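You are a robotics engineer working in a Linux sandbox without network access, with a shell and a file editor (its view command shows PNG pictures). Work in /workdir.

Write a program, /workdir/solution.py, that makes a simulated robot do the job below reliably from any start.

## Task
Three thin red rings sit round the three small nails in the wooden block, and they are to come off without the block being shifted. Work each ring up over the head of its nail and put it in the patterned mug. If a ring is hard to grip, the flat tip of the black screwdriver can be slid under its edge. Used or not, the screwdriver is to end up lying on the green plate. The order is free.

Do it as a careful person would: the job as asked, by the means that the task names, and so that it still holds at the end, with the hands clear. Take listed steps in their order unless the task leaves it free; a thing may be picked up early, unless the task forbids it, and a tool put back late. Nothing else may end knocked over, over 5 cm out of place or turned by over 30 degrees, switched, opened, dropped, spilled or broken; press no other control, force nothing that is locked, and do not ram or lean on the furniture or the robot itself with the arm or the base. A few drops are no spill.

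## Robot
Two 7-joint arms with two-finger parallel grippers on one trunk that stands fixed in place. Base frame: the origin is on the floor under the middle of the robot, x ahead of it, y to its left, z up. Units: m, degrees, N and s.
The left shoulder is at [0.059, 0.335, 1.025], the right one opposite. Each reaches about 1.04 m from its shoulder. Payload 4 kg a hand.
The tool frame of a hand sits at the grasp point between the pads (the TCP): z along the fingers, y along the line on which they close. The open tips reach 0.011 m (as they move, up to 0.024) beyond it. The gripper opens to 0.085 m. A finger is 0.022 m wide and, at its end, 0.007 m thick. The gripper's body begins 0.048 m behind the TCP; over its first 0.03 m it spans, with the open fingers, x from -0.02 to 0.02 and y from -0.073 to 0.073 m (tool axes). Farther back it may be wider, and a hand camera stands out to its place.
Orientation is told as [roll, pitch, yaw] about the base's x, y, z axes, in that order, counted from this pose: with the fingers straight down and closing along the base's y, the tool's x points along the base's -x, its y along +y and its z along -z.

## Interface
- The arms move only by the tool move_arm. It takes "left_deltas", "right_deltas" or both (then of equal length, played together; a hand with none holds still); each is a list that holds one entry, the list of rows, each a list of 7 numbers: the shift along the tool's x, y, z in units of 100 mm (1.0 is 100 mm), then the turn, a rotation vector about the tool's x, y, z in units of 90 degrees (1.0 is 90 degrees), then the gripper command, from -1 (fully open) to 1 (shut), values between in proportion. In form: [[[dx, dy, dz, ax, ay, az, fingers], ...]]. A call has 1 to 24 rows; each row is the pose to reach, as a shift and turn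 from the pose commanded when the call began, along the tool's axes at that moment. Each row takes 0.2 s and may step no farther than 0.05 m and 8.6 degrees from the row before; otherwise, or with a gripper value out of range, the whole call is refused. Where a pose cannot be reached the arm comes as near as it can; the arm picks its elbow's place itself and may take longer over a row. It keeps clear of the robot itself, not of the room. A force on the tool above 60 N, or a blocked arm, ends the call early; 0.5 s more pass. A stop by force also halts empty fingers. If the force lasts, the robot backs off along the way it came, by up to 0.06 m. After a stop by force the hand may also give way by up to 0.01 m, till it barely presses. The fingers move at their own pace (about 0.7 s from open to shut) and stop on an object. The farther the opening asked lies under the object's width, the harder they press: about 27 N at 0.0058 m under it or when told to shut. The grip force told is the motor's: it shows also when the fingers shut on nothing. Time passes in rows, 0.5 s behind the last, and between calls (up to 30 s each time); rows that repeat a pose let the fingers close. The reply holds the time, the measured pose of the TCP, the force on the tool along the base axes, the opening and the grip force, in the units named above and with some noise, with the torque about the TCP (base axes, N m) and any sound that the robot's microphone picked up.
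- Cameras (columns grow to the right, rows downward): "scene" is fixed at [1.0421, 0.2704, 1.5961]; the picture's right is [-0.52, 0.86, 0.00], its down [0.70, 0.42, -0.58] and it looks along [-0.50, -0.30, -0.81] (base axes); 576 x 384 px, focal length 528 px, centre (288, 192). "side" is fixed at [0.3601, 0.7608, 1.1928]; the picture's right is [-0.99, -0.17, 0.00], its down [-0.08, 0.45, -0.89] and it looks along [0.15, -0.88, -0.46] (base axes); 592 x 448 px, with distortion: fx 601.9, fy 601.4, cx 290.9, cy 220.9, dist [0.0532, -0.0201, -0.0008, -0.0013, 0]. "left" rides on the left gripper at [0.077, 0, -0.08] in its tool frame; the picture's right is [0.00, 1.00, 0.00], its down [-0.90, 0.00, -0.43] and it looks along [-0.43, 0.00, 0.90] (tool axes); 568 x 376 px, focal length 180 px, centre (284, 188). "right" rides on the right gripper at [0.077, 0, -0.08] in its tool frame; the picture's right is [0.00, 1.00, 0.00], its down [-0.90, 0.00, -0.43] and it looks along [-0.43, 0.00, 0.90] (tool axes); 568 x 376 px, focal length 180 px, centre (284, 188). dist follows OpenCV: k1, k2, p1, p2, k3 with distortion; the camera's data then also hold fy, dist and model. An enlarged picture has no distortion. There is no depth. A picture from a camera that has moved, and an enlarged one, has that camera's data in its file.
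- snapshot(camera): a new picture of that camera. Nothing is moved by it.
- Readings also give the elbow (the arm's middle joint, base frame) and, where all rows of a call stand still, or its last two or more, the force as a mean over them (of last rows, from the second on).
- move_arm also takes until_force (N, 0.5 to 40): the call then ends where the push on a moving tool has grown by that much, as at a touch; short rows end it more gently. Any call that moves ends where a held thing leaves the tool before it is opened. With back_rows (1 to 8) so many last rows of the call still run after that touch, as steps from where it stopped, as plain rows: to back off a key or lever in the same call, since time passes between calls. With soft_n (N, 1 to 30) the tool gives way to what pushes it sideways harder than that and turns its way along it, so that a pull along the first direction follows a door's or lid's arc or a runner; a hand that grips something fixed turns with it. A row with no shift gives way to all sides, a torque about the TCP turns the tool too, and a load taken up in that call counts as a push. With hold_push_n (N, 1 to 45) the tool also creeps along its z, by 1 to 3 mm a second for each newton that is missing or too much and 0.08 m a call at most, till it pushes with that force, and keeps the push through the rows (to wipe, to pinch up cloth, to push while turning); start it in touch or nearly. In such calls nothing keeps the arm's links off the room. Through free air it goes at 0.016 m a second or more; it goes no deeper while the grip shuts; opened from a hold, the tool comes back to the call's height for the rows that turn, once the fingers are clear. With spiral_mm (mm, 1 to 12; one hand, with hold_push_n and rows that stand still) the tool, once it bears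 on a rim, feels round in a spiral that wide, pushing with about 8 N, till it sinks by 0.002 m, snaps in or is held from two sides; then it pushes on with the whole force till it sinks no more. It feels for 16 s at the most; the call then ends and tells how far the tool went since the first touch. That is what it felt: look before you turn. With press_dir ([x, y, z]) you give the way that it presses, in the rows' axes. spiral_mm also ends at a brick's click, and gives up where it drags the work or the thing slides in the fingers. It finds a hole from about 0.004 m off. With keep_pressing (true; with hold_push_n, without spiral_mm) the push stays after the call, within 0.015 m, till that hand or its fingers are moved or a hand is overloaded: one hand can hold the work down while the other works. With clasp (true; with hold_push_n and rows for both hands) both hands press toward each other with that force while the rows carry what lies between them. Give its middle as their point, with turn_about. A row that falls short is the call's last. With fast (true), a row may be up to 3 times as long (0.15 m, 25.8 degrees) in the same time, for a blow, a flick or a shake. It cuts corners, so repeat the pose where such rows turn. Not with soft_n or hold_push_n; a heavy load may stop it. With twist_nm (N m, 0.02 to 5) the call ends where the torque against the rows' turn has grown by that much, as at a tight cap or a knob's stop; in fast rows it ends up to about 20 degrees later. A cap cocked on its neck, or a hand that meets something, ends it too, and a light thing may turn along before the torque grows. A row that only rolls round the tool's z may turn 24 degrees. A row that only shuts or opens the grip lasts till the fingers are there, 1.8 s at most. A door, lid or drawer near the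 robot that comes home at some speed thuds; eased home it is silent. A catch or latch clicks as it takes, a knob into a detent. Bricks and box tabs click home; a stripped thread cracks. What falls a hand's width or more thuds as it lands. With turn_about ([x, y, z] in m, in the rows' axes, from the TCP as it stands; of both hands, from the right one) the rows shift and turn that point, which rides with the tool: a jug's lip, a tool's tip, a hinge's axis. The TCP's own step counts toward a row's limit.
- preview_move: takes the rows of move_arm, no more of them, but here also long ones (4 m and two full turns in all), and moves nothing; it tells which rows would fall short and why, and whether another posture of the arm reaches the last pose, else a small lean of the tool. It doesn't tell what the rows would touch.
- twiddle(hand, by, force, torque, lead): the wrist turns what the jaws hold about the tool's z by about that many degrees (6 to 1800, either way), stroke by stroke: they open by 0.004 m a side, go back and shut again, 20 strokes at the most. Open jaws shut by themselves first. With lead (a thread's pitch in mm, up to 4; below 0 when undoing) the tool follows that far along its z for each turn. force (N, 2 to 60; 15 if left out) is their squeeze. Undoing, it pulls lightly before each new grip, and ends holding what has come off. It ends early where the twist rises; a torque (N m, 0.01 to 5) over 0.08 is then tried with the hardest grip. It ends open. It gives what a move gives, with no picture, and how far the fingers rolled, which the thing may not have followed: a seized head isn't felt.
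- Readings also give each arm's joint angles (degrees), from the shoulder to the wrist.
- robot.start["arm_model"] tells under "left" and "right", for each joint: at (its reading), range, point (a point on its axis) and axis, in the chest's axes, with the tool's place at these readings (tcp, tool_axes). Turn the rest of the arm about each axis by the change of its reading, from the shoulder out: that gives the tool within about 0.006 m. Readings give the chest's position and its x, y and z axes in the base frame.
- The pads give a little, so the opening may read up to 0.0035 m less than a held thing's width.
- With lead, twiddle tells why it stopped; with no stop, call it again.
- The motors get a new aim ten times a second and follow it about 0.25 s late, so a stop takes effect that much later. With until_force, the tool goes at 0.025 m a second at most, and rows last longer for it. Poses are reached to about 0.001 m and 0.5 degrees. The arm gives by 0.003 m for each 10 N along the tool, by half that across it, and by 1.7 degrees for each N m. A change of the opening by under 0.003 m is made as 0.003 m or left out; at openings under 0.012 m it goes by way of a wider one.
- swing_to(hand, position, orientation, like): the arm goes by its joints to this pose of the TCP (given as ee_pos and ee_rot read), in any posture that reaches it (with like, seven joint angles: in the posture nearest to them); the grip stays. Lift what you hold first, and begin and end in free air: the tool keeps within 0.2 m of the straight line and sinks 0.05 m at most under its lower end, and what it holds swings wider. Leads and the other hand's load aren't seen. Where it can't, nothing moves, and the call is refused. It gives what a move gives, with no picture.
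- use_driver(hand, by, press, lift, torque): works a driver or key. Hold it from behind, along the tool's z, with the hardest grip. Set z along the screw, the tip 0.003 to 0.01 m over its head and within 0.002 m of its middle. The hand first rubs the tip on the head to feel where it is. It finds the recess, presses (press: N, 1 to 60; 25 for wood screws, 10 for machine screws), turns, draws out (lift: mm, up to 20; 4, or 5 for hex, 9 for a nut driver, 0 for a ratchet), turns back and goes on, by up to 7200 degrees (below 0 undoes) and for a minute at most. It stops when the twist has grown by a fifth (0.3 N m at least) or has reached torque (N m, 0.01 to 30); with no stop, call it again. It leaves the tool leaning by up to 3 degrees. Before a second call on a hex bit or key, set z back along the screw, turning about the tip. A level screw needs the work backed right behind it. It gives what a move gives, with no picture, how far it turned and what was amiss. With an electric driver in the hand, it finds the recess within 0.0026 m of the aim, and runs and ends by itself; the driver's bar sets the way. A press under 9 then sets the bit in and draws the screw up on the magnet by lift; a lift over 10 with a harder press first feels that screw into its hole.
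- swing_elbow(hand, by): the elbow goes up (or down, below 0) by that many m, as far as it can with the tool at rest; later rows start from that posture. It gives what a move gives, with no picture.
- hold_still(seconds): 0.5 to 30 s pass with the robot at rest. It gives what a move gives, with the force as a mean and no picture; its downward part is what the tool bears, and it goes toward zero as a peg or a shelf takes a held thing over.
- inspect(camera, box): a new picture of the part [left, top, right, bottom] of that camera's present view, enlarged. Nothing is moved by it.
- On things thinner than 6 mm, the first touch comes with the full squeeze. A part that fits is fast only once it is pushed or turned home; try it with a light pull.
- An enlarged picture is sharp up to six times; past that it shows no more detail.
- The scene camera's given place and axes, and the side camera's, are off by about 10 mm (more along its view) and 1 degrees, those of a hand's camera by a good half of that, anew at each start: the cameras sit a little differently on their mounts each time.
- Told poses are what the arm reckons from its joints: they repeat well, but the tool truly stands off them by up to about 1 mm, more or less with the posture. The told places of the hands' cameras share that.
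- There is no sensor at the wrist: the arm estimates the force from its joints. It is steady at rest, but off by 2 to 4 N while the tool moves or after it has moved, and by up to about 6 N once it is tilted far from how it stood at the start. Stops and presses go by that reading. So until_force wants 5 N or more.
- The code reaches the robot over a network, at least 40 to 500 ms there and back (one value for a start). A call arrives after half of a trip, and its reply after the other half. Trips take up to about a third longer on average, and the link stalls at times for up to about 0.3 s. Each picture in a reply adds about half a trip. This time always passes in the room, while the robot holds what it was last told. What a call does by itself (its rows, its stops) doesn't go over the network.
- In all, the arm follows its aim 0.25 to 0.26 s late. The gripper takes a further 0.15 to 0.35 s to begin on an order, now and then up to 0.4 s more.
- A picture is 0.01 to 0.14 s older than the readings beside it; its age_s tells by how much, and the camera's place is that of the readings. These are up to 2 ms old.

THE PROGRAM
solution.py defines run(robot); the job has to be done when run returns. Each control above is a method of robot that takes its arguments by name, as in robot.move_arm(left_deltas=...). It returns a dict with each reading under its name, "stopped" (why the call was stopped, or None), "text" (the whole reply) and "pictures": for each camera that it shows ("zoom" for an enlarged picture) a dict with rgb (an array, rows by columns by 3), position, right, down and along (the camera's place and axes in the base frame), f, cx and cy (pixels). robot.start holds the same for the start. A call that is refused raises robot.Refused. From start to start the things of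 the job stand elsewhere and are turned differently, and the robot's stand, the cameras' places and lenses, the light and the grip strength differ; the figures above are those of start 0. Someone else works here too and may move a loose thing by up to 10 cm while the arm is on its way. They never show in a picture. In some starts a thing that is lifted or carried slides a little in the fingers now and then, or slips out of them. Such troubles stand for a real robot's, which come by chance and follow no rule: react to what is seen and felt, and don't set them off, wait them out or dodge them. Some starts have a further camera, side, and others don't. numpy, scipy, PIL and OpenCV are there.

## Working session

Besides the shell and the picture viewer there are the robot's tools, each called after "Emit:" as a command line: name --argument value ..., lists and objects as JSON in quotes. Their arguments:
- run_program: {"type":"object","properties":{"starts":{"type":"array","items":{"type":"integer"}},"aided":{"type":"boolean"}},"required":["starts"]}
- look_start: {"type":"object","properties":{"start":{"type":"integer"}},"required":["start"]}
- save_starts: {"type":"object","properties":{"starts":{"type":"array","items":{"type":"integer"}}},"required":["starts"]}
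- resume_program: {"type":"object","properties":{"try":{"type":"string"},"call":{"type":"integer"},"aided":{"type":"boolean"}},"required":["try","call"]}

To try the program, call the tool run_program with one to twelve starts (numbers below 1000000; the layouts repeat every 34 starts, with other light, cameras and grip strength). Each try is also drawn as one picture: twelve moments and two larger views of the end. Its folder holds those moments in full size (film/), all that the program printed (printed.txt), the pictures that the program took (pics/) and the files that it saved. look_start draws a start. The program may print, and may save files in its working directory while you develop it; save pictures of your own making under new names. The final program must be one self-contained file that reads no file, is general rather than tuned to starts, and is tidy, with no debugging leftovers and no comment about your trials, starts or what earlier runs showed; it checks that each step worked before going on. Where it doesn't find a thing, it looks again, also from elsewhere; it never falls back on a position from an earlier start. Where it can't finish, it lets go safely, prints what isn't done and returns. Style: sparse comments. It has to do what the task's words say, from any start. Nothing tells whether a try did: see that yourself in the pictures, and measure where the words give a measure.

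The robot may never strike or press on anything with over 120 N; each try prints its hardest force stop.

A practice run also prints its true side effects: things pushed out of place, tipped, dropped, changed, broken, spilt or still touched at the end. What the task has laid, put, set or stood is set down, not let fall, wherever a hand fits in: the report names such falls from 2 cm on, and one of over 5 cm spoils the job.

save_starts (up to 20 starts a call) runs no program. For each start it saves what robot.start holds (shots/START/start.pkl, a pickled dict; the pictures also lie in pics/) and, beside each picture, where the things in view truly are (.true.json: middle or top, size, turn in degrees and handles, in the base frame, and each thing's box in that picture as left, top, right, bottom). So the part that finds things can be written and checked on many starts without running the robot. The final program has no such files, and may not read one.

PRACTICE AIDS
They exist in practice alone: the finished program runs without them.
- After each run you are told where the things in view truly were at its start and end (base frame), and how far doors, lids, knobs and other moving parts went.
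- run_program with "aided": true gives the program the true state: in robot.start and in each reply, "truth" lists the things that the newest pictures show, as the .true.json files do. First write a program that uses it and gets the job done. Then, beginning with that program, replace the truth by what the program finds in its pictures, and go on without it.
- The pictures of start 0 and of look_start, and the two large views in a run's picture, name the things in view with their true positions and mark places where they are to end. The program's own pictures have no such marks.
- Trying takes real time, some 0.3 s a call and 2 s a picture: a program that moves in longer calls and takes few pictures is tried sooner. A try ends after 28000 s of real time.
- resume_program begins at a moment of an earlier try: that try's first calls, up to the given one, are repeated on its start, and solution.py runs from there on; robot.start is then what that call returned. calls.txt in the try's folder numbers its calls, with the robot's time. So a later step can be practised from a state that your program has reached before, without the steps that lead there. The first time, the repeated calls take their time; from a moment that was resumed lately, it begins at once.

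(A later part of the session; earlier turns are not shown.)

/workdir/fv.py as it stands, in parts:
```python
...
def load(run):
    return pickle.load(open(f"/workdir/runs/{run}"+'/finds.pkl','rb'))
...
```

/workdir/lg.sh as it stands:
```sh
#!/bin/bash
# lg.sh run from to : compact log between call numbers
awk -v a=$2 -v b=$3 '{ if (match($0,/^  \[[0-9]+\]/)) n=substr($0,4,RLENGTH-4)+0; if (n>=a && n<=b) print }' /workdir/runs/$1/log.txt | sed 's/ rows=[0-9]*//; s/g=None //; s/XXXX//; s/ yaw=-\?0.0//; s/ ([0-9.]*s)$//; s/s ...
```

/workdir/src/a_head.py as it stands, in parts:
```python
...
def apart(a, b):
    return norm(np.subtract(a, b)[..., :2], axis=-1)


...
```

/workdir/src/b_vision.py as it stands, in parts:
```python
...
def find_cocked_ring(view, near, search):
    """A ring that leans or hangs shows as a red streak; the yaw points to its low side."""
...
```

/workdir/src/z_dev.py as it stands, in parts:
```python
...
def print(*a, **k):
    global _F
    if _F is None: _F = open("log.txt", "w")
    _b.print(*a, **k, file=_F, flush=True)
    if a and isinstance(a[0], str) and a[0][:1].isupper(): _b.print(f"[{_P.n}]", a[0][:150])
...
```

```bash
cd /workdir && cat > cr.py <<'E'
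from fv import *
import re
for run in sys.argv[1:]:
    print('==',run)
    T={e['n']:e for e in load(run) if e['name'] in('find_cocked_ring',) and e['out'] is not None}
    last=None
    for l in open(f'runs/{run}/log.txt'):
        m=re.match(r'  \[(\d+)\] find_cocked_ring.*-> \[',l)
        if m:
            e=T[int(m.group(1))]; t=min([t for t in e['truth'] if t['name']=='hose washer'],key=lambda t:apart(t['centre'],e['near']))
            s=f"  {e['n']} cocked {np.round(e['out'][0][:2],4)} yaw {e['out'][1]:.0f} true {t['centre']} tilt {t['tilt']}"
            print(s)
        elif l.startswith(('Setback','FAULT','drop_ring')): print(l.strip()[:70])
        if l.startswith('Setback: the left arm has no'):
            if last: break
            last=1
E
python cr.py 029_start94 029_start95 029_start96; ./lg.sh 029_start96 236 256 150 | grep -v "find_block\|find_mug"
```

```text
== 029_start94
FAULT cock (0.0055, 0)
Setback: the ring slipped out of the fingers.
  90 cocked [0.4467 0.1338] yaw 163 true [0.448, 0.133, 0.765] tilt 87
  97 cocked [0.4454 0.1341] yaw -26 true [0.448, 0.133, 0.765] tilt 87
  100 cocked [0.4505 0.1302] yaw -17 true [0.448, 0.133, 0.765] tilt 87
drop_ring []
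FAULT cock (-0.0055, 0)
Setback: the ring slipped out of the fingers.
  148 cocked [0.5054 0.0739] yaw -46 true [0.504, 0.075, 0.765] tilt 88
  152 cocked [0.5059 0.0724] yaw -43 true [0.504, 0.075, 0.765] tilt 88
drop_ring []
FAULT cock (0, 0.006)
Setback: the ring slipped out of the fingers.
  199 cocked [0.5629 0.0214] yaw 41 true [0.561, 0.024, 0.765] tilt 90
Setback: the left arm has no clear way.
  220 cocked [0.5628 0.0216] yaw 41 true [0.561, 0.024, 0.765] tilt 90
Setback: the left arm has no clear way.
== 029_start95
Setback: the handle is not between the fingers.
FAULT cock (0.0055, 0)
Setback: the ring slipped out of the fingers.
  149 cocked [0.4825 0.1705] yaw -172 true [0.484, 0.17, 0.765] tilt 87
  155 cocked [0.4805 0.17  ] yaw 8 true [0.484, 0.17, 0.765] tilt 87
  158 cocked [0.4868 0.1696] yaw -8 true [0.484, 0.17, 0.765] tilt 87
  161 cocked [0.4864 0.1689] yaw -5 true [0.484, 0.17, 0.765] tilt 87
drop_ring []
FAULT cock (-0.0055, 0)
Setback: the ring slipped out of the fingers.
  208 cocked [0.5413 0.1126] yaw 4 true [0.541, 0.114, 0.765] tilt 90
  212 cocked [0.5435 0.1123] yaw -176 true [0.541, 0.114, 0.765] tilt 90
  215 cocked [0.5379 0.114 ] yaw 14 true [0.541, 0.114, 0.765] tilt 90
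  218 cocked [0.5433 0.1135] yaw -5 true [0.541, 0.114, 0.765] tilt 90
Setback: the ring is not between the fingers.
drop_ring []
FAULT cock (0, 0.006)
Setback: the ring slipped out of the fingers.
  286 cocked [0.5914 0.0531] yaw 41 true [0.592, 0.054, 0.765] tilt 91
  290 cocked [0.5932 0.0555] yaw 33 true [0.592, 0.054, 0.765] tilt 91
Setback: the ring is not between the fingers.
drop_ring []
== 029_start96
FAULT cock (0.0055, 0)
Setback: the ring slipped out of the fingers.
  94 cocked [0.5385 0.0417] yaw 145 true [0.539, 0.041, 0.765] tilt 84
  99 cocked [0.5369 0.0432] yaw -21 true [0.539, 0.041, 0.765] tilt 84
  102 cocked [0.5423 0.0399] yaw -46 true [0.539, 0.041, 0.765] tilt 84
  105 cocked [0.5419 0.039 ] yaw -39 true [0.539, 0.041, 0.765] tilt 84
drop_ring []
FAULT cock (-0.0055, 0)
Setback: the ring slipped out of the fingers.
  154 cocked [ 0.5989 -0.0139] yaw 13 true [0.597, -0.013, 0.765] tilt 91
  159 cocked [ 0.5999 -0.0132] yaw -173 true [0.597, -0.013, 0.765] tilt 91
  163 cocked [ 0.5938 -0.0119] yaw 18 true [0.597, -0.013, 0.765] tilt 91
  166 cocked [ 0.5995 -0.0116] yaw 170 true [0.597, -0.013, 0.765] tilt 91
Setback: the ring is not between the fingers.
drop_ring []
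FAULT cock (0, 0.006)
Setback: the ring slipped out of the fingers.
  237 cocked [0.477  0.1042] yaw 146 true [0.478, 0.102, 0.765] tilt 90
  241 cocked [0.4756 0.1048] yaw -30 true [0.478, 0.102, 0.765] tilt 90
  244 cocked [0.4805 0.1009] yaw 125 true [0.478, 0.102, 0.765] tilt 90
  247 cocked [0.4765 0.1051] yaw 153 true [0.478, 0.102, 0.765] tilt 90
Setback: the left arm stopped: stopped in row 16 (left hand): the forc
drop_ring []
  [237] find_ring s=0.015 -> None
  [237] find_cocked_ring s=0.015 -> [0.477  0.1042 0.7495] yaw=145.6 gr=0.0 sup=0.00 ERR [-1.   2.2]
pick_ring []
  [238] t=287.3 l p=[0.5591, 0.0811, 0.9278] r=[0.2, 0.4, 59.9] F=[0.3, -0.3, 0.3] w=0.0361 f=0.0 j7=79.4
  ring_plan: [0.477  0.1042 0.7789] stance [126.   0.   0.]
  [240] t=290.1 l p=[0.4776, 0.104, 0.8259] r=[-0.3, -0.1, 125.8] F=[-0.1, -0.2, 0.3] w=0.0361 f=0.0 j7=16.8
  [241] find_ring s=0.015 -> None
  [241] find_cocked_ring s=0.015 -> [0.4756 0.1048 0.7495] yaw=-29.6 gr=0.0 sup=0.00 ERR [-2.4  2.8]
  ring_plan: [0.4756 0.1048 0.7789] stance [-10.   0.   0.]
  [243] t=295.1 l p=[0.4754, 0.1047, 0.8252] r=[-0.2, -0.2, -10.0] F=[1.0, -0.7, 0.4] w=0.0361 f=0.0 j7=126.5
  [244] find_ring s=0.015 -> None
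  [244] find_cocked_ring s=0.015 -> [0.4805 0.1009 0.7495] yaw=124.8 gr=0.0 sup=0.00 ERR [ 2.5 -1.1]
  ring_plan: [0.4805 0.1009 0.7789] stance [105.   0.   0.]
  [246] t=299.8 l p=[0.4812, 0.1017, 0.8264] r=[0.1, -0.1, 105.0] F=[1.1, 0.5, 1.1] w=0.0361 f=0.1 j7=33.5
  [247] find_ring s=0.015 -> None
  [247] find_cocked_ring s=0.015 -> [0.4765 0.1051 0.7495] yaw=152.6 gr=0.0 sup=0.00 ERR [-1.5  3.1]
  ring_plan: [0.4765 0.1051 0.7789] stance [133.   0.   0.]
  [249] t=301.6 l p=[0.4758, 0.1041, 0.8253] r=[-0.2, 0.0, 132.6] F=[0.8, 0.4, 1.3] w=0.0361 f=0.0 j7=11.2
  ring_plan: [0.4765 0.1051 0.7789] stance [133.   0.   0.]
  [251] t=302.6 l p=[0.4768, 0.106, 0.8133] r=[0.3, -0.1, 132.5] F=[0.7, 0.4, 0.6] w=0.0361 f=0.1 j7=11.7
  [252] t=304.6 l g=8 p=[0.4767, 0.105, 0.7798] r=[-0.2, -0.1, 132.4] F=[1.2, 0.4, 0.6] w=0.0361 f=0.0 j7=10.5
  [253] t=308.4 l g=5 p=[0.4772, 0.1044, 0.7704] r=[0.0, 0.0, 132.4] F=[-0.1, -0.1, 1.4] w=0.0361 f=0.0 j7=10.5 STOP  16 : the force on the tool passe
Setback: the left arm stopped:  16 : the force on the tool passed its limit at 60 N (the readings are from after the stop); the commanded pose is now 
recover []
  [254] t=309.6 l p=[0.4772, 0.1043, 0.7704] r=[0.0, 0.0, 132.4] F=[-0.2, 0.4, 1.1] w=0.0361 f=0.1 j7=10.5
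  [255] t=310.8 l p=[0.4773, 0.105, 0.8258] r=[-0.1, 0.1, 132.4] F=[0.9, -0.5, 1.0] w=0.0361 f=0.0 j7=11.6
search_rings []
  vantage: [0.5027 0.0709 0.9288] stance [140.   0.   0.]
```

```bash
cd /workdir && ./lg.sh 029_start94 196 213 420 | grep -v "find_block\|find_mug"; grep -c . /dev/null; grep -B1 "passed its limit" runs/*/log.txt | grep -v "^--" | grep "\] t=" | cut -c1-260; python - <<'E'
import glob,re,collections,numpy as np
rows=[]
for f in sorted(glob.glob('runs/02[3-9]*/log.txt')):
    L=[l for l in open(f) if re.match(r'  \[\d+\] t=',l)]
    for a,b in zip(L,L[1:]):
        if 'g=5 ' in b and re.search(r'rows=2[01] ',b) and 'STOP' in b and 'w=0.03' in b:
            z=lambda l:float(re.search(r'p=\[[^,]+, [^,]+, ([\d.]+)',l).group(1))
            F=lambda l:float(re.search(r'F=\[[^,]+, [^,]+, ([-\d.]+)',l).group(1))
            r=int(re.search(r'row (\d+)',b).group(1))
            rows.append((r,round((z(a)-z(b))*1000,1),F(a),F(b),f[5:-8],a.split()[0]))
over=[round(r[0]-r[1]) for r in rows]
print(len(rows),sorted(collections.Counter(over).items()))
print(sorted(rows,key=lambda r:r[1]-r[0])[:8])
E
python fv.py 029_start94 100 152 199; 
```

```text
  [199] find_ring s=0.015 -> None
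  [199] find_cocked_ring s=0.015 -> [0.5629 0.0214 0.7491] yaw=40.8 gr=0.0 sup=0.00 ERR [ 1.9 -2.6]
pick_ring []
  [200] t=296.4 l p=[0.5247, 0.038, 0.9286] r=[0.0, 0.0, -60.2] F=[-0.3, 0.5, -0.1] w=0.0359 f=0.0 j7=-128.4
  [201] preview 'left hand would fall short: row 14, 15, 16, 17, 18, 19 (row 14: joint 7 at its end (1 is at the shoulder); short by 0.003 m and 107.0 degrees; another posture of the arm reaches the last pose)'
Setback: the left arm has no clear way.
recover []
  [213] t=302.4 l p=[0.5247, 0.038, 0.9286] r=[0.0, 0.0, -60.2] F=[-0.3, 0.6, 0.0] w=0.0359 f=0.0 j7=-128.4
search_rings []
  vantage: [0.5247 0.0383 0.9283] stance [-60.   0.   0.]
0
runs/011_start17/log.txt:  [171] t=236.7 r rows=23 g=None p=[0.355, 0.2829, 0.9684] r=[0.7, 20.7, -137.4] F=[-1.5, 1.1, 0.7] w=0.0099 f=0.6 j7=-60.6 STOP stopped in row 9 (right hand): the force on the tool passed its limit at 60 N (the readings are from after
runs/011_start33/log.txt:  [212] t=290.9 r rows=22 g=None p=[0.4138, 0.3201, 0.8938] r=[2.1, 29.1, -41.0] F=[-1.1, -0.2, 0.9] w=0.0464 f=0.0 j7=84.1 STOP stopped in row 21 (right hand): the force on the tool passed its limit at 60 N (the readings are from afte
runs/011_start33/log.txt:  [216] t=294.3 r rows=6 g=None p=[0.3981, 0.2915, 0.8649] r=[-1.8, 20.5, -42.2] F=[-1.4, 0.7, -7.0] w=0.0464 f=0.1 j7=80.6 STOP stopped in row 6 (right hand): the force on the tool passed its limit at 60 N (the readings are from after
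runs/018_start60/log.txt-  [73] t=94.3 l rows=13 g=5 p=[0.4448, 0.1348, 0.77] r=[0.1, 0.1, 150.0] F=[-0.6, 0.9, 2.0] w=0.0364 f=0.1 j7=12.5 STOP stopped in row 7 (left hand): touch
runs/018_start60/log.txt:  [74] t=96.1 l rows=8 g=5 p=[0.4454, 0.1347, 0.7698] r=[0.1, 0.1, 150.0] F=[0.3, 1.0, 1.3] w=0.0364 f=0.0 j7=12.4 STOP stopped in row 5 (left hand): the force on the tool passed its limit at 60 N (the readings are from after the stop)
runs/029_start96/log.txt-  [252] t=304.6 l rows=7 g=8 p=[0.4767, 0.105, 0.7798] r=[-0.2, -0.1, 132.4] F=[1.2, 0.4, 0.6] w=0.0361 f=0.0 j7=10.5
runs/029_start96/log.txt:  [253] t=308.4 l rows=21 g=5 p=[0.4772, 0.1044, 0.7704] r=[0.0, 0.0, 132.4] F=[-0.1, -0.1, 1.4] w=0.0361 f=0.0 j7=10.5 STOP stopped in row 16 (left hand): the force on the tool passed its limit at 60 N (the readings are from after the
107 [(2, 5), (3, 18), (4, 33), (5, 16), (6, 17), (7, 10), (8, 6), (9, 2)]
[(17, 7.8, 1.4, 2.3, '024_start81', '[98]'), (17, 8.3, 2.6, 3.4, '029_start96', '[136]'), (17, 8.6, 1.7, 3.5, '029_start96', '[108]'), (15, 6.9, -0.1, 1.1, '024_start81', '[72]'), (16, 7.9, 1.8, 4.3, '029_start95', '[223]'), (17, 9.0, 2.1, 3.5, '024_start79', '[127]'), (17, 9.4, -0.3, 0.3, '028_start91', '[135]'), (17, 9.4, 0.8, 6.4, '029_start95', '[312]')]
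```

View /workdir/v/fv.png

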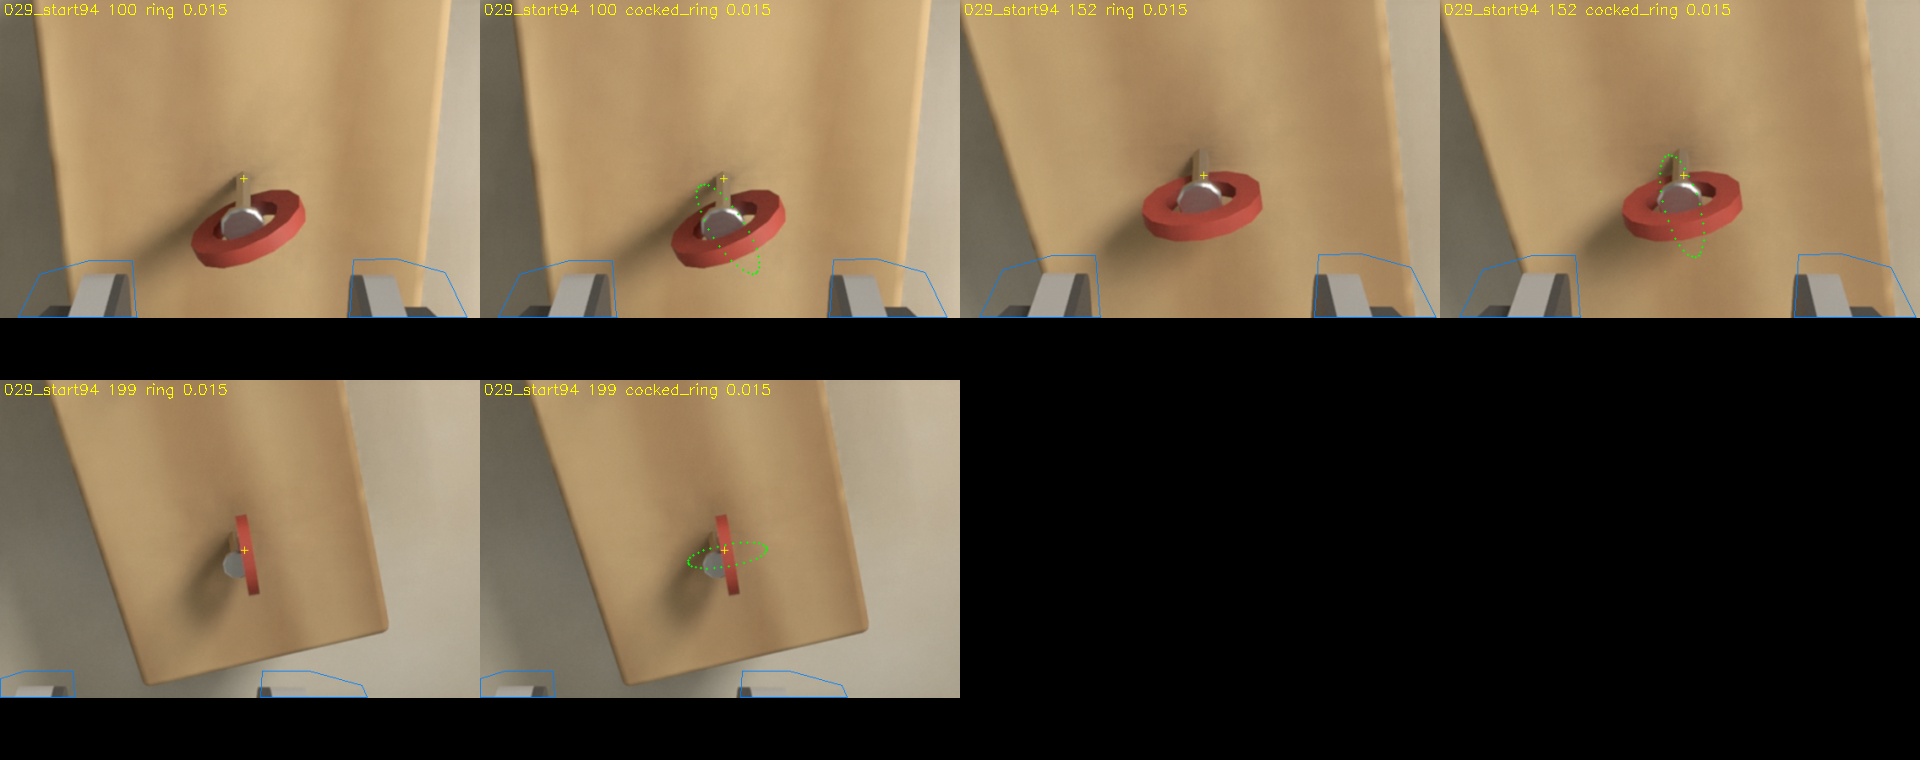

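```bash
cd /workdir && wc -l src/*.py && cat build.sh && cat src/a_head.py && cat src/c_arm.py
```

```text
  151 src/a_head.py
  357 src/b_vision.py
  133 src/c_arm.py
  201 src/d_bench.py
  386 src/e_job.py
   94 src/z_dev.py
 1322 total
#!/bin/bash
cd /workdir
cat src/a_head.py src/b_vision.py src/c_arm.py src/d_bench.py src/e_job.py > solution.py
[ "$1" = dev ] && cat src/z_dev.py >> solution.py
python -c "import solution" && wc -l solution.py
"""Lay the screwdriver on the plate, and lift the three rings off their nails into the mug."""
import heapq
from collections import namedtuple
from contextlib import suppress
from functools import partial
from itertools import combinations, islice, product

import cv2
import numpy as np
from numpy.linalg import norm
from scipy.ndimage import gaussian_filter
from scipy.optimize import least_squares
from scipy.spatial import ConvexHull
from scipy.spatial.transform import Rotation

# Sizes of the things, in metres. Angles are in degrees throughout.
RING_R, RING_H = 0.0125, 0.0035
NAIL_H, HEAD_R, NAIL_PITCH = 0.0235, 0.0042, 0.08
BLOCK_L, BLOCK_W, BLOCK_H = 0.26, 0.089, 0.089
MUG_R, MUG_BORE, MUG_H = 0.034, 0.0308, 0.081
PLATE_R, PLATE_H = 0.115, 0.022
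PLATE_PROFILE = ([0.058, 0.075, PLATE_R], [0.006, 0.016, PLATE_H])
# The screwdriver's origin is the place where it is gripped; its x runs toward the tip.
HANDLE_R, DRIVER_MIDDLE, DRIVER_TIP = 0.0158, 0.06, 0.167
HANDLE_PROFILE = ([-0.047, -0.04, -0.01, 0.02, 0.037, 0.05, 0.058],
                  [0.009, 0.0145, HANDLE_R, 0.0145, 0.0112, 0.012, 0.008])

MAX_OPENING, WRIST_LENGTH, WRIST_RANGE, ROLL_RANGE = 0.085, 0.31, (0.24, 0.72), 165
RING_OPEN, RING_GRIP, RING_RELEASE, RING_RIDE = 0.036, 0.020, 0.029, 0.0013
DRIVER_OPEN, DRIVER_OFFSET, DRIVER_REST = 0.046, 0.048, 0.029
UP = np.array([0.0, 0.0, 1.0])
DOWN = np.diag([-1.0, 1.0, -1.0])

Pose = namedtuple("Pose", "p R")
Outline = namedtuple("Outline", "points normals thickness")
Fit = namedtuple("Fit", "p yaw growth support", defaults=(0.0, 0.0, 0.0))
Kind = namedtuple("Kind", "name height radius scores find")


class Setback(Exception):
    """A step did not work; it may be tried again."""


class NoWay(Setback):
    """The arm in use cannot get there."""


def turn(yaw=0.0, pitch=0.0, roll=0.0):
    return Rotation.from_euler("xyz", [roll, pitch, yaw], degrees=True).as_matrix()


def tilt(lean):
    return Rotation.from_rotvec([lean[1], -lean[0], 0.0], degrees=True).as_matrix()


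def facing(stance):
    """The hand's orientation for a stance: its yaw, and the fingers' lean toward x and y."""
    return tilt(stance[1:]) @ turn(stance[0]) @ DOWN


def stance_of(R):
    level = norm(R[:2, 2])
    lean = R[:2, 2] * np.degrees(np.arctan2(level, -R[2, 2])) / max(level, 1e-9)
    return np.append(heading(-tilt(lean).T @ R[:, 0]), lean)


def angle_between(a, b):
    return np.degrees(np.arccos(np.clip((np.trace(a.T @ b) - 1) / 2, -1.0, 1.0)))


def wrap(angle):
    return (angle + 180.0) % 360.0 - 180.0


def heading(v):
    return np.degrees(np.arctan2(v[1], v[0]))


def at_height(p, z):
    return np.array([p[0], p[1], z])


def apart(a, b):
    return norm(np.subtract(a, b)[..., :2], axis=-1)


def shifted(pose, by):
    return Pose(pose.p + by, pose.R)


def raised_to(pose, z):
    return Pose(at_height(pose.p, z), pose.R)


def backed(pose, by):
    return shifted(pose, -by * pose.R[:, 2])


def backed_to(pose, z):
    return backed(pose, (pose.p[2] - z) / pose.R[2, 2])


def placed(points, pose):
    return points @ pose.R.T + pose.p


def spokes(n):
    a = np.arange(n) * 2 * np.pi / n
    return np.stack([np.cos(a), np.sin(a), np.zeros(n)], axis=1)


def box_points(low, high, n=3):
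    return np.array(list(product(*(np.linspace(a, b, n) for a, b in zip(low, high)))))


def tip_reach(opening):
    """How far the fingertips stand beyond the TCP; they swing forward as they close."""
    return np.sqrt(0.0575 ** 2 - (0.037 - (MAX_OPENING - opening) / 2) ** 2) - 0.033


def hand_parts(opening):
    """Surface points of the hand in its tool frame, as a list of convex parts."""
    tip, gap = tip_reach(opening), opening / 2
    # Sections through a finger: z, inner y, outer y, half width.
    pad = [(tip, gap, gap + 0.007, 0.011), (tip - 0.004, gap, gap + 0.014, 0.011),
           (tip - 0.036, gap, gap + 0.015, 0.011)]
    links = [(tip - 0.037, gap + 0.005, gap + 0.024, 0.014), (tip - 0.051, gap, gap + 0.032, 0.019),
             (-0.075, 0.01, 0.068, 0.02)]
    parts = []
    for sections, side in product((pad, links), (-1, 1)):
        levels = np.vstack([np.linspace(a, b, 2 + int((a[0] - b[0]) / 0.007))
                            for a, b in zip(sections, sections[1:])])
        parts.append(np.array([(x, side * y, z) for z, inner, outer, half in levels
                               for x in (-half, 0, half) for y in (inner, outer)]))
    parts.append(box_points((-0.02, -0.03, -0.075), (0.02, 0.03, -0.048)))
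    return parts


def hand_points(opening):
    wrist = [0.047 * spokes(12) - z * UP for z in np.arange(0.08, 0.36, 0.03)]
    cameras = [box_points((0.06, -0.018, -0.12), (0.102, 0.018, -0.074)),
               box_points((0.04, -0.047, -0.19), (0.088, 0.047, -0.14)),
               box_points((-0.068, -0.022, -0.14), (-0.04, 0.022, -0.085))]
    return np.vstack(hand_parts(opening) + wrist + cameras)


def driver_points(slide):
    """Surface points of a screwdriver that may have slid this far along itself."""
    girth = spokes(8)[:, [2, 0, 1]]
    return np.vstack([girth * np.interp(x, *HANDLE_PROFILE, right=0.004) + [x, 0, 0]
                      for x in np.linspace(HANDLE_PROFILE[0][0] - slide, DRIVER_TIP + slide, 26)])


class Arm:
    def __init__(self, robot, name):
        self.robot, self.name = robot, name
        self.read(robot.start)
        model = robot.start["arm_model"][name]
        self.shoulder = np.add(robot.start["chest position"], model["point"][1])
        self.roll_sign = np.sign(model["axis"][6][2])
        self.lens = robot.start["pictures"][name]
        eye, axes = camera_pose(self.lens, np.zeros(6))
        self.mount = Pose((eye - self.pose.p) @ self.pose.R, self.pose.R.T @ axes)
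        self.fix = None
        self.opening = MAX_OPENING
        self.load = None
        self.balks = 0

    def read(self, reply):
        R = turn(*reply[f"{self.name}_ee_rot"][::-1]) @ DOWN
        self.pose = Pose(np.array(reply[f"{self.name}_ee_pos"]), R)
        self.width = reply[f"{self.name}_grip_width"]
        self.roll = reply[f"{self.name}_joint angles"][6]
        return reply

    def view(self, picture):
        hand = [placed(part, self.pose) for part in hand_parts(min(self.width, MAX_OPENING))]
        return View(picture, self.fix, hand)

    def look(self, centre=None, half=0.0):
        """The hand camera's whole view, or its enlargement of a level square about `centre`."""
        if centre is None:
            return self.view(self.robot.snapshot(camera=self.name)["pictures"][self.name])
        axes = self.pose.R @ self.mount.R
        told = dict(zip(("right", "down", "along"), axes.T), position=placed(self.mount.p, self.pose))
        pixels = View({**self.lens, **told}, self.fix).project(centre + half * spokes(16))
        size = np.array(self.lens["rgb"].shape[1::-1])
        low, high = np.clip(pixels.min(axis=0), 0, size), np.clip(pixels.max(axis=0), 0, size)
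        extent = np.maximum(high - low, 64)
        low = np.clip((low + high - extent) / 2, 0, size - extent)
        box = [int(v) for v in np.append(low, low + extent)]
        return self.view(self.robot.inspect(camera=self.name, box=box)["pictures"]["zoom"])

    def wrist(self, pose):
        return backed(pose, WRIST_LENGTH).p - self.shoulder

    def twist(self, pose):
        return stance_of(pose.R)[0] - heading(self.wrist(pose))

    def roll_at(self, pose):
        """Roughly where the last joint would stand at this pose."""
        return wrap(self.roll + self.roll_sign * (self.twist(pose) - self.twist(self.pose)))

    def effort(self, poses):
        """A cost for going through these poses; infinite beyond the arm's range."""
        spans = [norm(self.wrist(pose)) for pose in poses]
        slack = min(min(spans) - WRIST_RANGE[0], WRIST_RANGE[1] - max(spans))
        if slack < 0:
            return np.inf
        rolls = np.array([self.roll] + [self.roll_at(pose) for pose in poses])
        spare = ROLL_RANGE - np.abs(rolls[1:]).max()
        if spare < 0:
            return np.inf
        return np.abs(np.diff(rolls)).sum() / 200 + max(0, 1 - spare / 30) + max(0, 1 - slack / 0.04)

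    def leg(self, a, b, step):
        """Small steps from a to b, turning the way round that the last joint allows."""
        start = stance_of(a.R)
        change = stance_of(b.R) - start
        swing = wrap(heading(self.wrist(b)) - heading(self.wrist(a)))
        change[0] = self.roll_sign * (self.roll_at(b) - self.roll_at(a)) + swing
        n = int(max(norm(b.p - a.p) / step, norm(change) / 7)) + 1
        return [Pose(a.p + t * (b.p - a.p), facing(start + t * change)) for t in np.linspace(0, 1, n + 1)[1:]]

    def route(self, poses, step):
        """Small steps through the poses; a long leg bows outward rather than pass close to the shoulder."""
        steps = []
        for a, b in zip([self.pose] + poses, poses):
            leg = self.leg(a, b, step)
            via = min(leg, key=lambda pose: norm(self.wrist(pose)))
            if apart(a.p, b.p) > 0.15 and norm(self.wrist(via)) < WRIST_RANGE[0]:
                outward = at_height(self.wrist(via), 0.0)
                via = shifted(via, outward * ((WRIST_RANGE[0] + 0.04) / norm(outward) - 1))
                leg = self.leg(a, via, step) + self.leg(via, b, step)
            steps += leg
        return steps

    def rows(self, poses):
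        p, R = self.pose
        grip = 1 - 2 * self.opening / MAX_OPENING
        rows = [[*(pose.p - p) @ R * 10, *Rotation.from_matrix(R.T @ pose.R).as_rotvec(degrees=True) / 90,
                 grip] for pose in poses]
        return {f"{self.name}_deltas": [np.array(rows).tolist()]}

    def can_follow(self, poses):
        steps = self.route(poses, 0.03)
        reply = self.robot.preview_move(**self.rows(steps[::-(len(steps) // 24 + 1)][::-1]))
        return "every row is in reach" in reply["text"]

    def move(self, poses, step=0.04, guard=None):
        """Go through the poses. With a guard force, stop at a touch and tell whether there was one."""
        steps = self.route(poses, step)
        options = {"until_force": guard} if guard else {}
        for first in range(0, len(steps), 23):
            reply = self.read(self.robot.move_arm(**self.rows(steps[first:first + 23]), **options))
            if guard and "as much as was asked" in (reply["stopped"] or ""):
                return True
            if reply["stopped"]:
                raise Setback(f"the {self.name} arm stopped: {reply['stopped']}")
            goal = steps[:first + 23][-1]
            if norm(goal.p - self.pose.p) > 0.006 or angle_between(goal.R, self.pose.R) > 2.5:
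                raise Setback(f"the {self.name} arm fell short")
        return False

    def feel(self, goal, step, guard, due=0.005):
        """Move to the goal and tell whether something was met. A touch before it is due has to repeat."""
        last = goal.p
        while self.move([goal], step, guard):
            if norm(self.pose.p - goal.p) < due or norm(self.pose.p - last) < 0.003:
                return True
            last = self.pose.p
        return False

    def set_fingers(self, opening):
        self.opening = opening
        self.read(self.robot.move_arm(**self.rows([self.pose] * 3)))

    def grips(self):
        """Whether something keeps the fingers apart."""
        return self.width > max(self.opening + 0.0015, 0.015)

    def check_load(self):
        if self.load and not self.grips():
            raise Setback(f"the {self.load} slipped out of the fingers")
```

```bash
cd /workdir && cat src/e_job.py
```

```text
class Job:
    def __init__(self, robot):
        self.robot = robot
        self.arms = [Arm(robot, name) for name in ("left", "right")]
        self.bench = Bench()
        self.held = None
        self.doubted = np.zeros(3)
        self.row_whole = True
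        self.delivered = 0

    def take_stock(self):
        """Rough places of all the things, from the views that the robot has at hand."""
        bench = self.bench
        for shift in ((0, 0, 0), (0, 0, 0), (0.08, -0.12, 0), (-0.16, 0, 0), (0, 0.24, 0)):
            for arm in self.arms:
                if any(shift) and arm.can_follow([shifted(arm.pose, shift)]):
                    arm.move([shifted(arm.pose, shift)])
            views = [arm.look() for arm in self.arms] + [self.scene_view()]
            rows = [row for row in map(find_ring_row, views) if row is not None]
            if rows:
                break
        else:
            raise Setback("the rings on the block were not found")
        bench.set_block(min(rows, key=lambda row: sum(norm(row[1] - other[1]) for other in rows)))
        for kind in (PLATE, MUG, DRIVER):
            near = at_height(bench.spot(BLOCK), bench.table + kind.height)
            bench.places[kind] = Fit(likely_places(kind, views, near)[0])

    def scene_view(self):
        return View(self.robot.snapshot(camera="scene")["pictures"]["scene"])

    def use_arm_for(self, *points):
        """Take the arm that is nearest to these points, with the other one out of its way."""
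        usable = [arm for arm in self.arms if arm.fix is not None or self.row_whole]
        self.arm = min(usable, key=lambda arm: max(apart(points, arm.shoulder)) + min(0.1 * arm.balks, 0.25))
        self.park(self.arms[self.arm is self.arms[0]])
        if self.arm.fix is None:
            self.calibrate()

    def park(self, arm):
        self.rise(arm)
        if apart(arm.pose.p, arm.shoulder + [0.36, 0, 0]) > 0.04 or arm.pose.p[2] < self.bench.table + 0.37:
            with suppress(Setback):
                arm.move(self.bench.rest_plan(arm))

    def rise(self, arm):
        if arm.pose.p[2] < self.bench.cruise - 0.005:
            ways = [backed_to(arm.pose, self.bench.cruise)], [raised_to(arm.pose, self.bench.cruise)]
            arm.move(min(ways, key=arm.effort), 0.02)

    def go(self, poses):
        self.arm.move(self.bench.transit(self.arm, poses), 0.025 if self.arm.load else 0.04)
        self.arm.check_load()

    def calibrate(self):
        """Find how the hand camera really sits, from four views of the three rings."""
        arm, bench = self.arm, self.bench
        views = [self.see_ring_row()]
        rings = bench.nails() + UP * RING_H / 2
        azimuth = heading(rings[1] - arm.shoulder)
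        way = -np.sign(arm.roll) * arm.roll_sign
        first = arm.twist(arm.pose) + azimuth + way * max(abs(arm.roll) - 135, 0)
        for k in range(3):
            if not bench.places[MUG].support:
                self.scan(MUG)
            # The lean swings against the yaw, so that each view tilts the hand in another way.
            stance = (first + 70 * k * way, *(18 * turn(azimuth - 60 * (k - 1) * way)[:2, 0]))
            self.go(bench.vantage(arm, rings[1], rings[1, 2] + 0.11, stance))
            views.append(arm.look(rings[1], NAIL_PITCH + 0.05))
        fix = None
        for search in (0.03, 0.005):
            sightings = []
            for view, (index, ring) in product([View(v.picture, fix) for v in views], enumerate(rings)):
                fit = find_ring(view, ring, search)
                if fit and fit.support > 0.6:
                    sightings.append((view, view.project(fit.p), index))
            if len(sightings) < 9:
                raise Setback("too few rings were seen to calibrate the hand camera")
            fix, rings, miss = solve_mount(sightings, rings)
        if miss > 0.002:
            raise Setback("the views of the rings disagree")
        arm.fix = fix
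        bench.set_block(rings)
        bench.rings = [Fit(p, None) for p in rings]

    def see_ring_row(self):
        for _ in self.outlooks(self.bench.spot(BLOCK)):
            view = self.arm.look(self.bench.spot(BLOCK), 0.22)
            row = find_ring_row(view)
            if row is not None:
                self.bench.set_block(row)
                return view
        raise Setback("the three rings were not seen from above")

    def outlooks(self, *points):
        """Move the hand camera high over the points, then over places around the block."""
        bench, arm = self.bench, self.arm
        self.rise(arm)
        around = bench.spot(BLOCK) + 0.17 * spokes(4) @ bench.frame(BLOCK).R.T
        for target in [*points, *sorted(around, key=lambda p: apart(p, points[-1]))]:
            try:
                poses = bench.vantage(arm, target, bench.table + 0.27)
            except NoWay:
                continue
            self.go(poses)
            yield

    def sight(self, kind):
        """Look where a thing was and, unless it is plainly there, as far as someone may have moved it."""
        near, fits = self.bench.spot(kind), []
        for search in (0.02, 0.13):
            if not fits or fits[0].support < 0.7:
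                fits += filter(None, [kind.find(self.arm.look(near, kind.radius + search + 0.01), near, search)])
        if fits:
            self.bench.places[kind] = fits[-1] if fits[-1].support > fits[0].support + 0.05 else fits[0]
        return bool(fits)

    def scan(self, kind):
        """Look for a thing where it was, then all over the table, without moving."""
        bench = self.bench
        if self.sight(kind):
            return True
        near = at_height(bench.spot(BLOCK), bench.table + kind.height)
        for p in likely_places(kind, [self.arm.look(), self.scene_view()], near):
            fit = kind.find(self.arm.look(p, kind.radius + 0.05), p, 0.04)
            if fit:
                bench.places[kind] = fit
                return True
        return False

    def locate(self, kind):
        if not any(self.scan(kind) for _ in self.outlooks(self.bench.spot(kind))):
            raise Setback(f"the {kind.name} was not found")

    def track(self, kind):
        """Find a thing again; tell whether it was seen without moving the hand."""
        if self.sight(kind):
            return True
        self.locate(kind)
        return False

    def confirm(self, kind, seen):
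        """Break off if a thing is missed at close range, unless that very place was checked since."""
        spot = self.bench.spot(kind)
        if not seen and apart(spot, self.doubted) > 0.008:
            self.doubted = spot
            raise Setback(f"the {kind.name} is no longer where it was")

    def check_block(self):
        known = self.bench.places[BLOCK]
        if self.sight(BLOCK) and apart(known.p, self.bench.spot(BLOCK)) < 0.008:
            self.bench.places[BLOCK] = known

    def close_in(self, plan, look, slack=0.012):
        """Hover as `plan` says until what `look` sees from there no longer changes the plan."""
        arm, seen = self.arm, False
        for attempt in range(5):
            *way, hover, last = plan()
            if seen and norm(hover.p - arm.pose.p) < slack and angle_between(hover.R, arm.pose.R) < 12:
                return hover, last
            self.go(way + [hover])
            seen = attempt > 2 or look()
        raise Setback("the hand did not settle over its goal")

    def put_driver_on_plate(self):
        bench = self.bench
        if not self.arm.load:
            self.use_arm_for(bench.spot(DRIVER), bench.spot(PLATE))
            if self.driver_is_on_plate():
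                return
            self.pick_driver()
        self.lay_driver()
        if not self.driver_is_on_plate():
            raise Setback("the screwdriver does not lie well on the plate")

    def driver_is_on_plate(self):
        self.locate(DRIVER)
        self.track(PLATE)
        return self.bench.driver_on_plate()

    def pick_driver(self):
        arm, bench = self.arm, self.bench
        self.sight(MUG)
        arm.set_fingers(DRIVER_OPEN)

        def look():
            self.check_block()
            return self.track(DRIVER)

        hover, grasp = self.close_in(lambda: bench.driver_plan(arm), look)
        arm.move([hover])
        if arm.move([backed(grasp, 0.008)], 0.005, guard=8):
            raise Setback("the fingers met something on the way to the handle")
        if arm.feel(backed(grasp, -0.001), 0.002, 6):
            arm.move([backed(arm.pose, 0.0025)])
        arm.set_fingers(0.0)
        if not 0.026 < arm.width < 0.039:
            raise Setback("the handle is not between the fingers")
        grip, R = bench.frame(DRIVER)
        self.confirm(DRIVER, driver_slide(arm.look(), grip, heading(R[:, 0])) < 0.018)
        x = arm.pose.R.T @ R[:, 0] * [1, 0, 1]
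        x, y = x / norm(x), np.array([0, -np.sign(x[0]), 0])
        arm.load = DRIVER.name
        self.held = Pose((grip - arm.pose.p) @ arm.pose.R * [1, 0, 1], np.column_stack([x, y, np.cross(x, y)]))
        arm.move([backed(arm.pose, 0.04)], 0.008)
        arm.check_load()

    def lay_driver(self):
        arm, bench = self.arm, self.bench
        _, ready = self.close_in(lambda: bench.plate_plan(arm, self.held), lambda: self.track(PLATE), 0.018)
        if not arm.feel(ready, 0.004, 6):
            arm.feel(shifted(ready, -0.015 * UP), 0.0015, 5)
        arm.check_load()
        self.let_go(DRIVER_OPEN)
        self.rise(arm)

    def let_go(self, opening):
        arm = self.arm
        if arm.load == DRIVER.name:
            self.bench.places[DRIVER] = Fit(placed(self.held.p, arm.pose), heading(arm.pose.R @ self.held.R[:, 0]))
        arm.set_fingers(opening)
        arm.load = None

    def put_rings_in_mug(self):
        bench = self.bench
        while True:
            if not self.arm.load:
                self.use_arm_for(*[ring.p for ring in bench.rings] or [bench.spot(BLOCK)], bench.spot(MUG))
                if not bench.rings and not self.search_rings():
                    return
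                self.pick_ring()
            self.drop_ring()

    def see_ring(self, near):
        view = self.arm.look(near, 0.04)
        ring = find_ring(view, near, 0.015)
        lies_flat = ring and ring.growth < 0.0006
        return ring if lies_flat or self.bench.off_block(near) > 0.03 else find_cocked_ring(view, near, 0.015)

    def search_rings(self):
        """Look for rings outside the mug: all round while one is missing, else just over the block."""
        arm, bench = self.arm, self.bench
        for _ in islice(self.outlooks(bench.spot(BLOCK), bench.spot(MUG)), 1 if self.delivered >= 3 else None):
            self.check_block()
            self.sight(MUG)
            view, mouth = arm.look(), bench.spot(MUG)
            for pixel, width in view.red_blobs():
                p = bench.ring_place(view, pixel)
                in_mug = apart(view.onto(pixel, mouth[2]), mouth) < MUG_R
                sized = 0.4 < width * view.grain(p) / (2 * RING_R) < 1.8
                if sized and not in_mug and apart(p, bench.spot(BLOCK)) < 0.45:
                    ring = self.see_ring(p)
                    if ring and all(apart(ring.p, other.p) > 0.006 for other in bench.rings):
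                        bench.rings.append(ring)
            if bench.rings:
                return True
        return False

    def pick_ring(self):
        arm, bench = self.arm, self.bench
        ring, *bench.rings = sorted(bench.rings, key=lambda fit: apart(fit.p, bench.spot(MUG)))
        arm.set_fingers(RING_OPEN)
        bench.mug_handle = None
        if ring.p[2] < bench.spot(MUG)[2] - 0.02 and apart(ring.p, bench.spot(MUG)) < 0.1:
            self.locate(MUG)
            bench.mug_handle = find_mug_handle(arm.look(bench.spot(MUG), 0.08), bench.spot(MUG))

        def look():
            nonlocal ring
            ring = self.see_ring(ring.p)
            if not ring:
                raise Setback("the ring is not where it was")
            return True

        _, ready = self.close_in(lambda: bench.ring_plan(arm, ring), look)
        arm.move([raised_to(ready, bench.cruise - 0.012)], 0.02)
        if arm.move([ready], 0.005, guard=8):
            raise Setback("the fingers met something on the way to the ring")
        if not arm.feel(shifted(ready, -0.02 * UP), 0.001, 5, due=0.015):
            raise Setback("the fingers found no surface under the ring")
        arm.move([shifted(arm.pose, 0.001 * UP)])
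        arm.set_fingers(RING_GRIP)
        if not RING_GRIP + 0.002 < arm.width < 2 * RING_R + 0.003:
            raise Setback("the ring is not between the fingers")
        arm.load, self.row_whole = "ring", False
        self.work_over_head(ring)

    def off_nail(self, ring):
        """How far the gripped ring has to go sideways to pass the head of its nail."""
        if ring.yaw is not None:
            return 0.006 * turn(ring.yaw)[:, 0]
        if min(apart(self.bench.nails(), ring.p)) > RING_R:
            return np.zeros(3)
        view = self.arm.look(ring.p + UP * NAIL_H / 2, 0.03)
        gripped = find_ring(view, ring.p + UP * RING_RIDE, 0.005) or ring
        head = find_nail_head(view, ring.p + UP * (NAIL_H - RING_H / 2), 0.008)
        return np.zeros(3) if head is None else at_height(head - gripped.p, 0.0)

    def work_over_head(self, ring):
        """Lift the ring, centred on its nail; if it catches, lay it back."""
        arm, start, centring = self.arm, self.arm.pose, self.off_nail(ring)
        arm.move([shifted(start, 0.003 * UP), shifted(start, centring + 0.007 * UP)], 0.002)
        if arm.move([shifted(start, centring + 0.034 * UP)], 0.003, guard=6):
            arm.feel(shifted(start, centring), 0.003, 8)
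            self.let_go(RING_OPEN)
            raise Setback("the ring caught on the nail's head")
        arm.check_load()

    def confirm_mug(self):
        mouth = self.bench.spot(MUG)
        self.confirm(MUG, find_mug(self.arm.look(mouth, MUG_R + 0.02), mouth, 0.003, least=0.2))

    def drop_ring(self):
        arm, bench = self.arm, self.bench
        self.rise(arm)
        _, ready = self.close_in(lambda: bench.mug_plan(arm), lambda: self.track(MUG))
        arm.move([ready], 0.012)
        self.confirm_mug()
        arm.feel(shifted(ready, -0.043 * UP), 0.003, 5)
        if arm.pose.p[2] > ready.p[2] - 0.03:
            raise Setback("the fingers did not get into the mug")
        self.confirm_mug()
        arm.check_load()
        arm.set_fingers(RING_RELEASE)
        arm.set_fingers(RING_GRIP)
        if arm.grips():
            raise Setback("the ring stayed between the fingers")
        arm.load = None
        self.delivered += 1
        arm.move([ready], 0.008)
        self.rise(arm)

    def recover(self):
        """After a setback: unless the hand still has its load, free it and get it clear."""
        arm = self.arm
        if not (arm.load and arm.grips()):
            self.bench.rings = []
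            self.let_go(arm.width + 0.008 if arm.opening <= RING_GRIP else arm.opening)
            self.rise(arm)

    def set_down(self):
        """Lower whatever is still in the hand until it rests, and leave it."""
        arm = self.arm
        if arm.load:
            with suppress(Setback):
                arm.feel(raised_to(arm.pose, self.bench.table), 0.004, 5)
            self.let_go(arm.width + 0.008)
            self.rise(arm)

    def persist(self, step, tries):
        troubles = (Setback, self.robot.Refused)
        for _ in range(tries):
            try:
                step()
                return True
            except troubles as setback:
                print(f"Setback: {setback}.")
                if isinstance(setback, NoWay):
                    self.arm.balks += 1
                elif self.arm.grips() or not self.arm.load:
                    self.bench.mishaps.append(self.arm.pose)
                with suppress(*troubles):
                    self.recover()
        with suppress(*troubles):
            self.set_down()
        return False


def run(robot):
    job = Job(robot)
    if not job.persist(job.take_stock, 2):
        print("Not done: the rings are still on their nails, and the screwdriver is not on the plate.")
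        return
    job.persist(job.put_driver_on_plate, 10)
    cleared = job.persist(job.put_rings_in_mug, 20)
    laid = job.persist(job.put_driver_on_plate, 5)
    job.persist(lambda: job.park(job.arm), 2)
    if not cleared:
        print(f"Not done: only {job.delivered} of the three rings were put in the mug.")
    elif job.delivered < 3:
        print("Not sure: a ring slipped and was not found again. It may have fallen into the mug.")
    if not laid:
        print("Not done: the screwdriver is not known to lie on the plate.")
```

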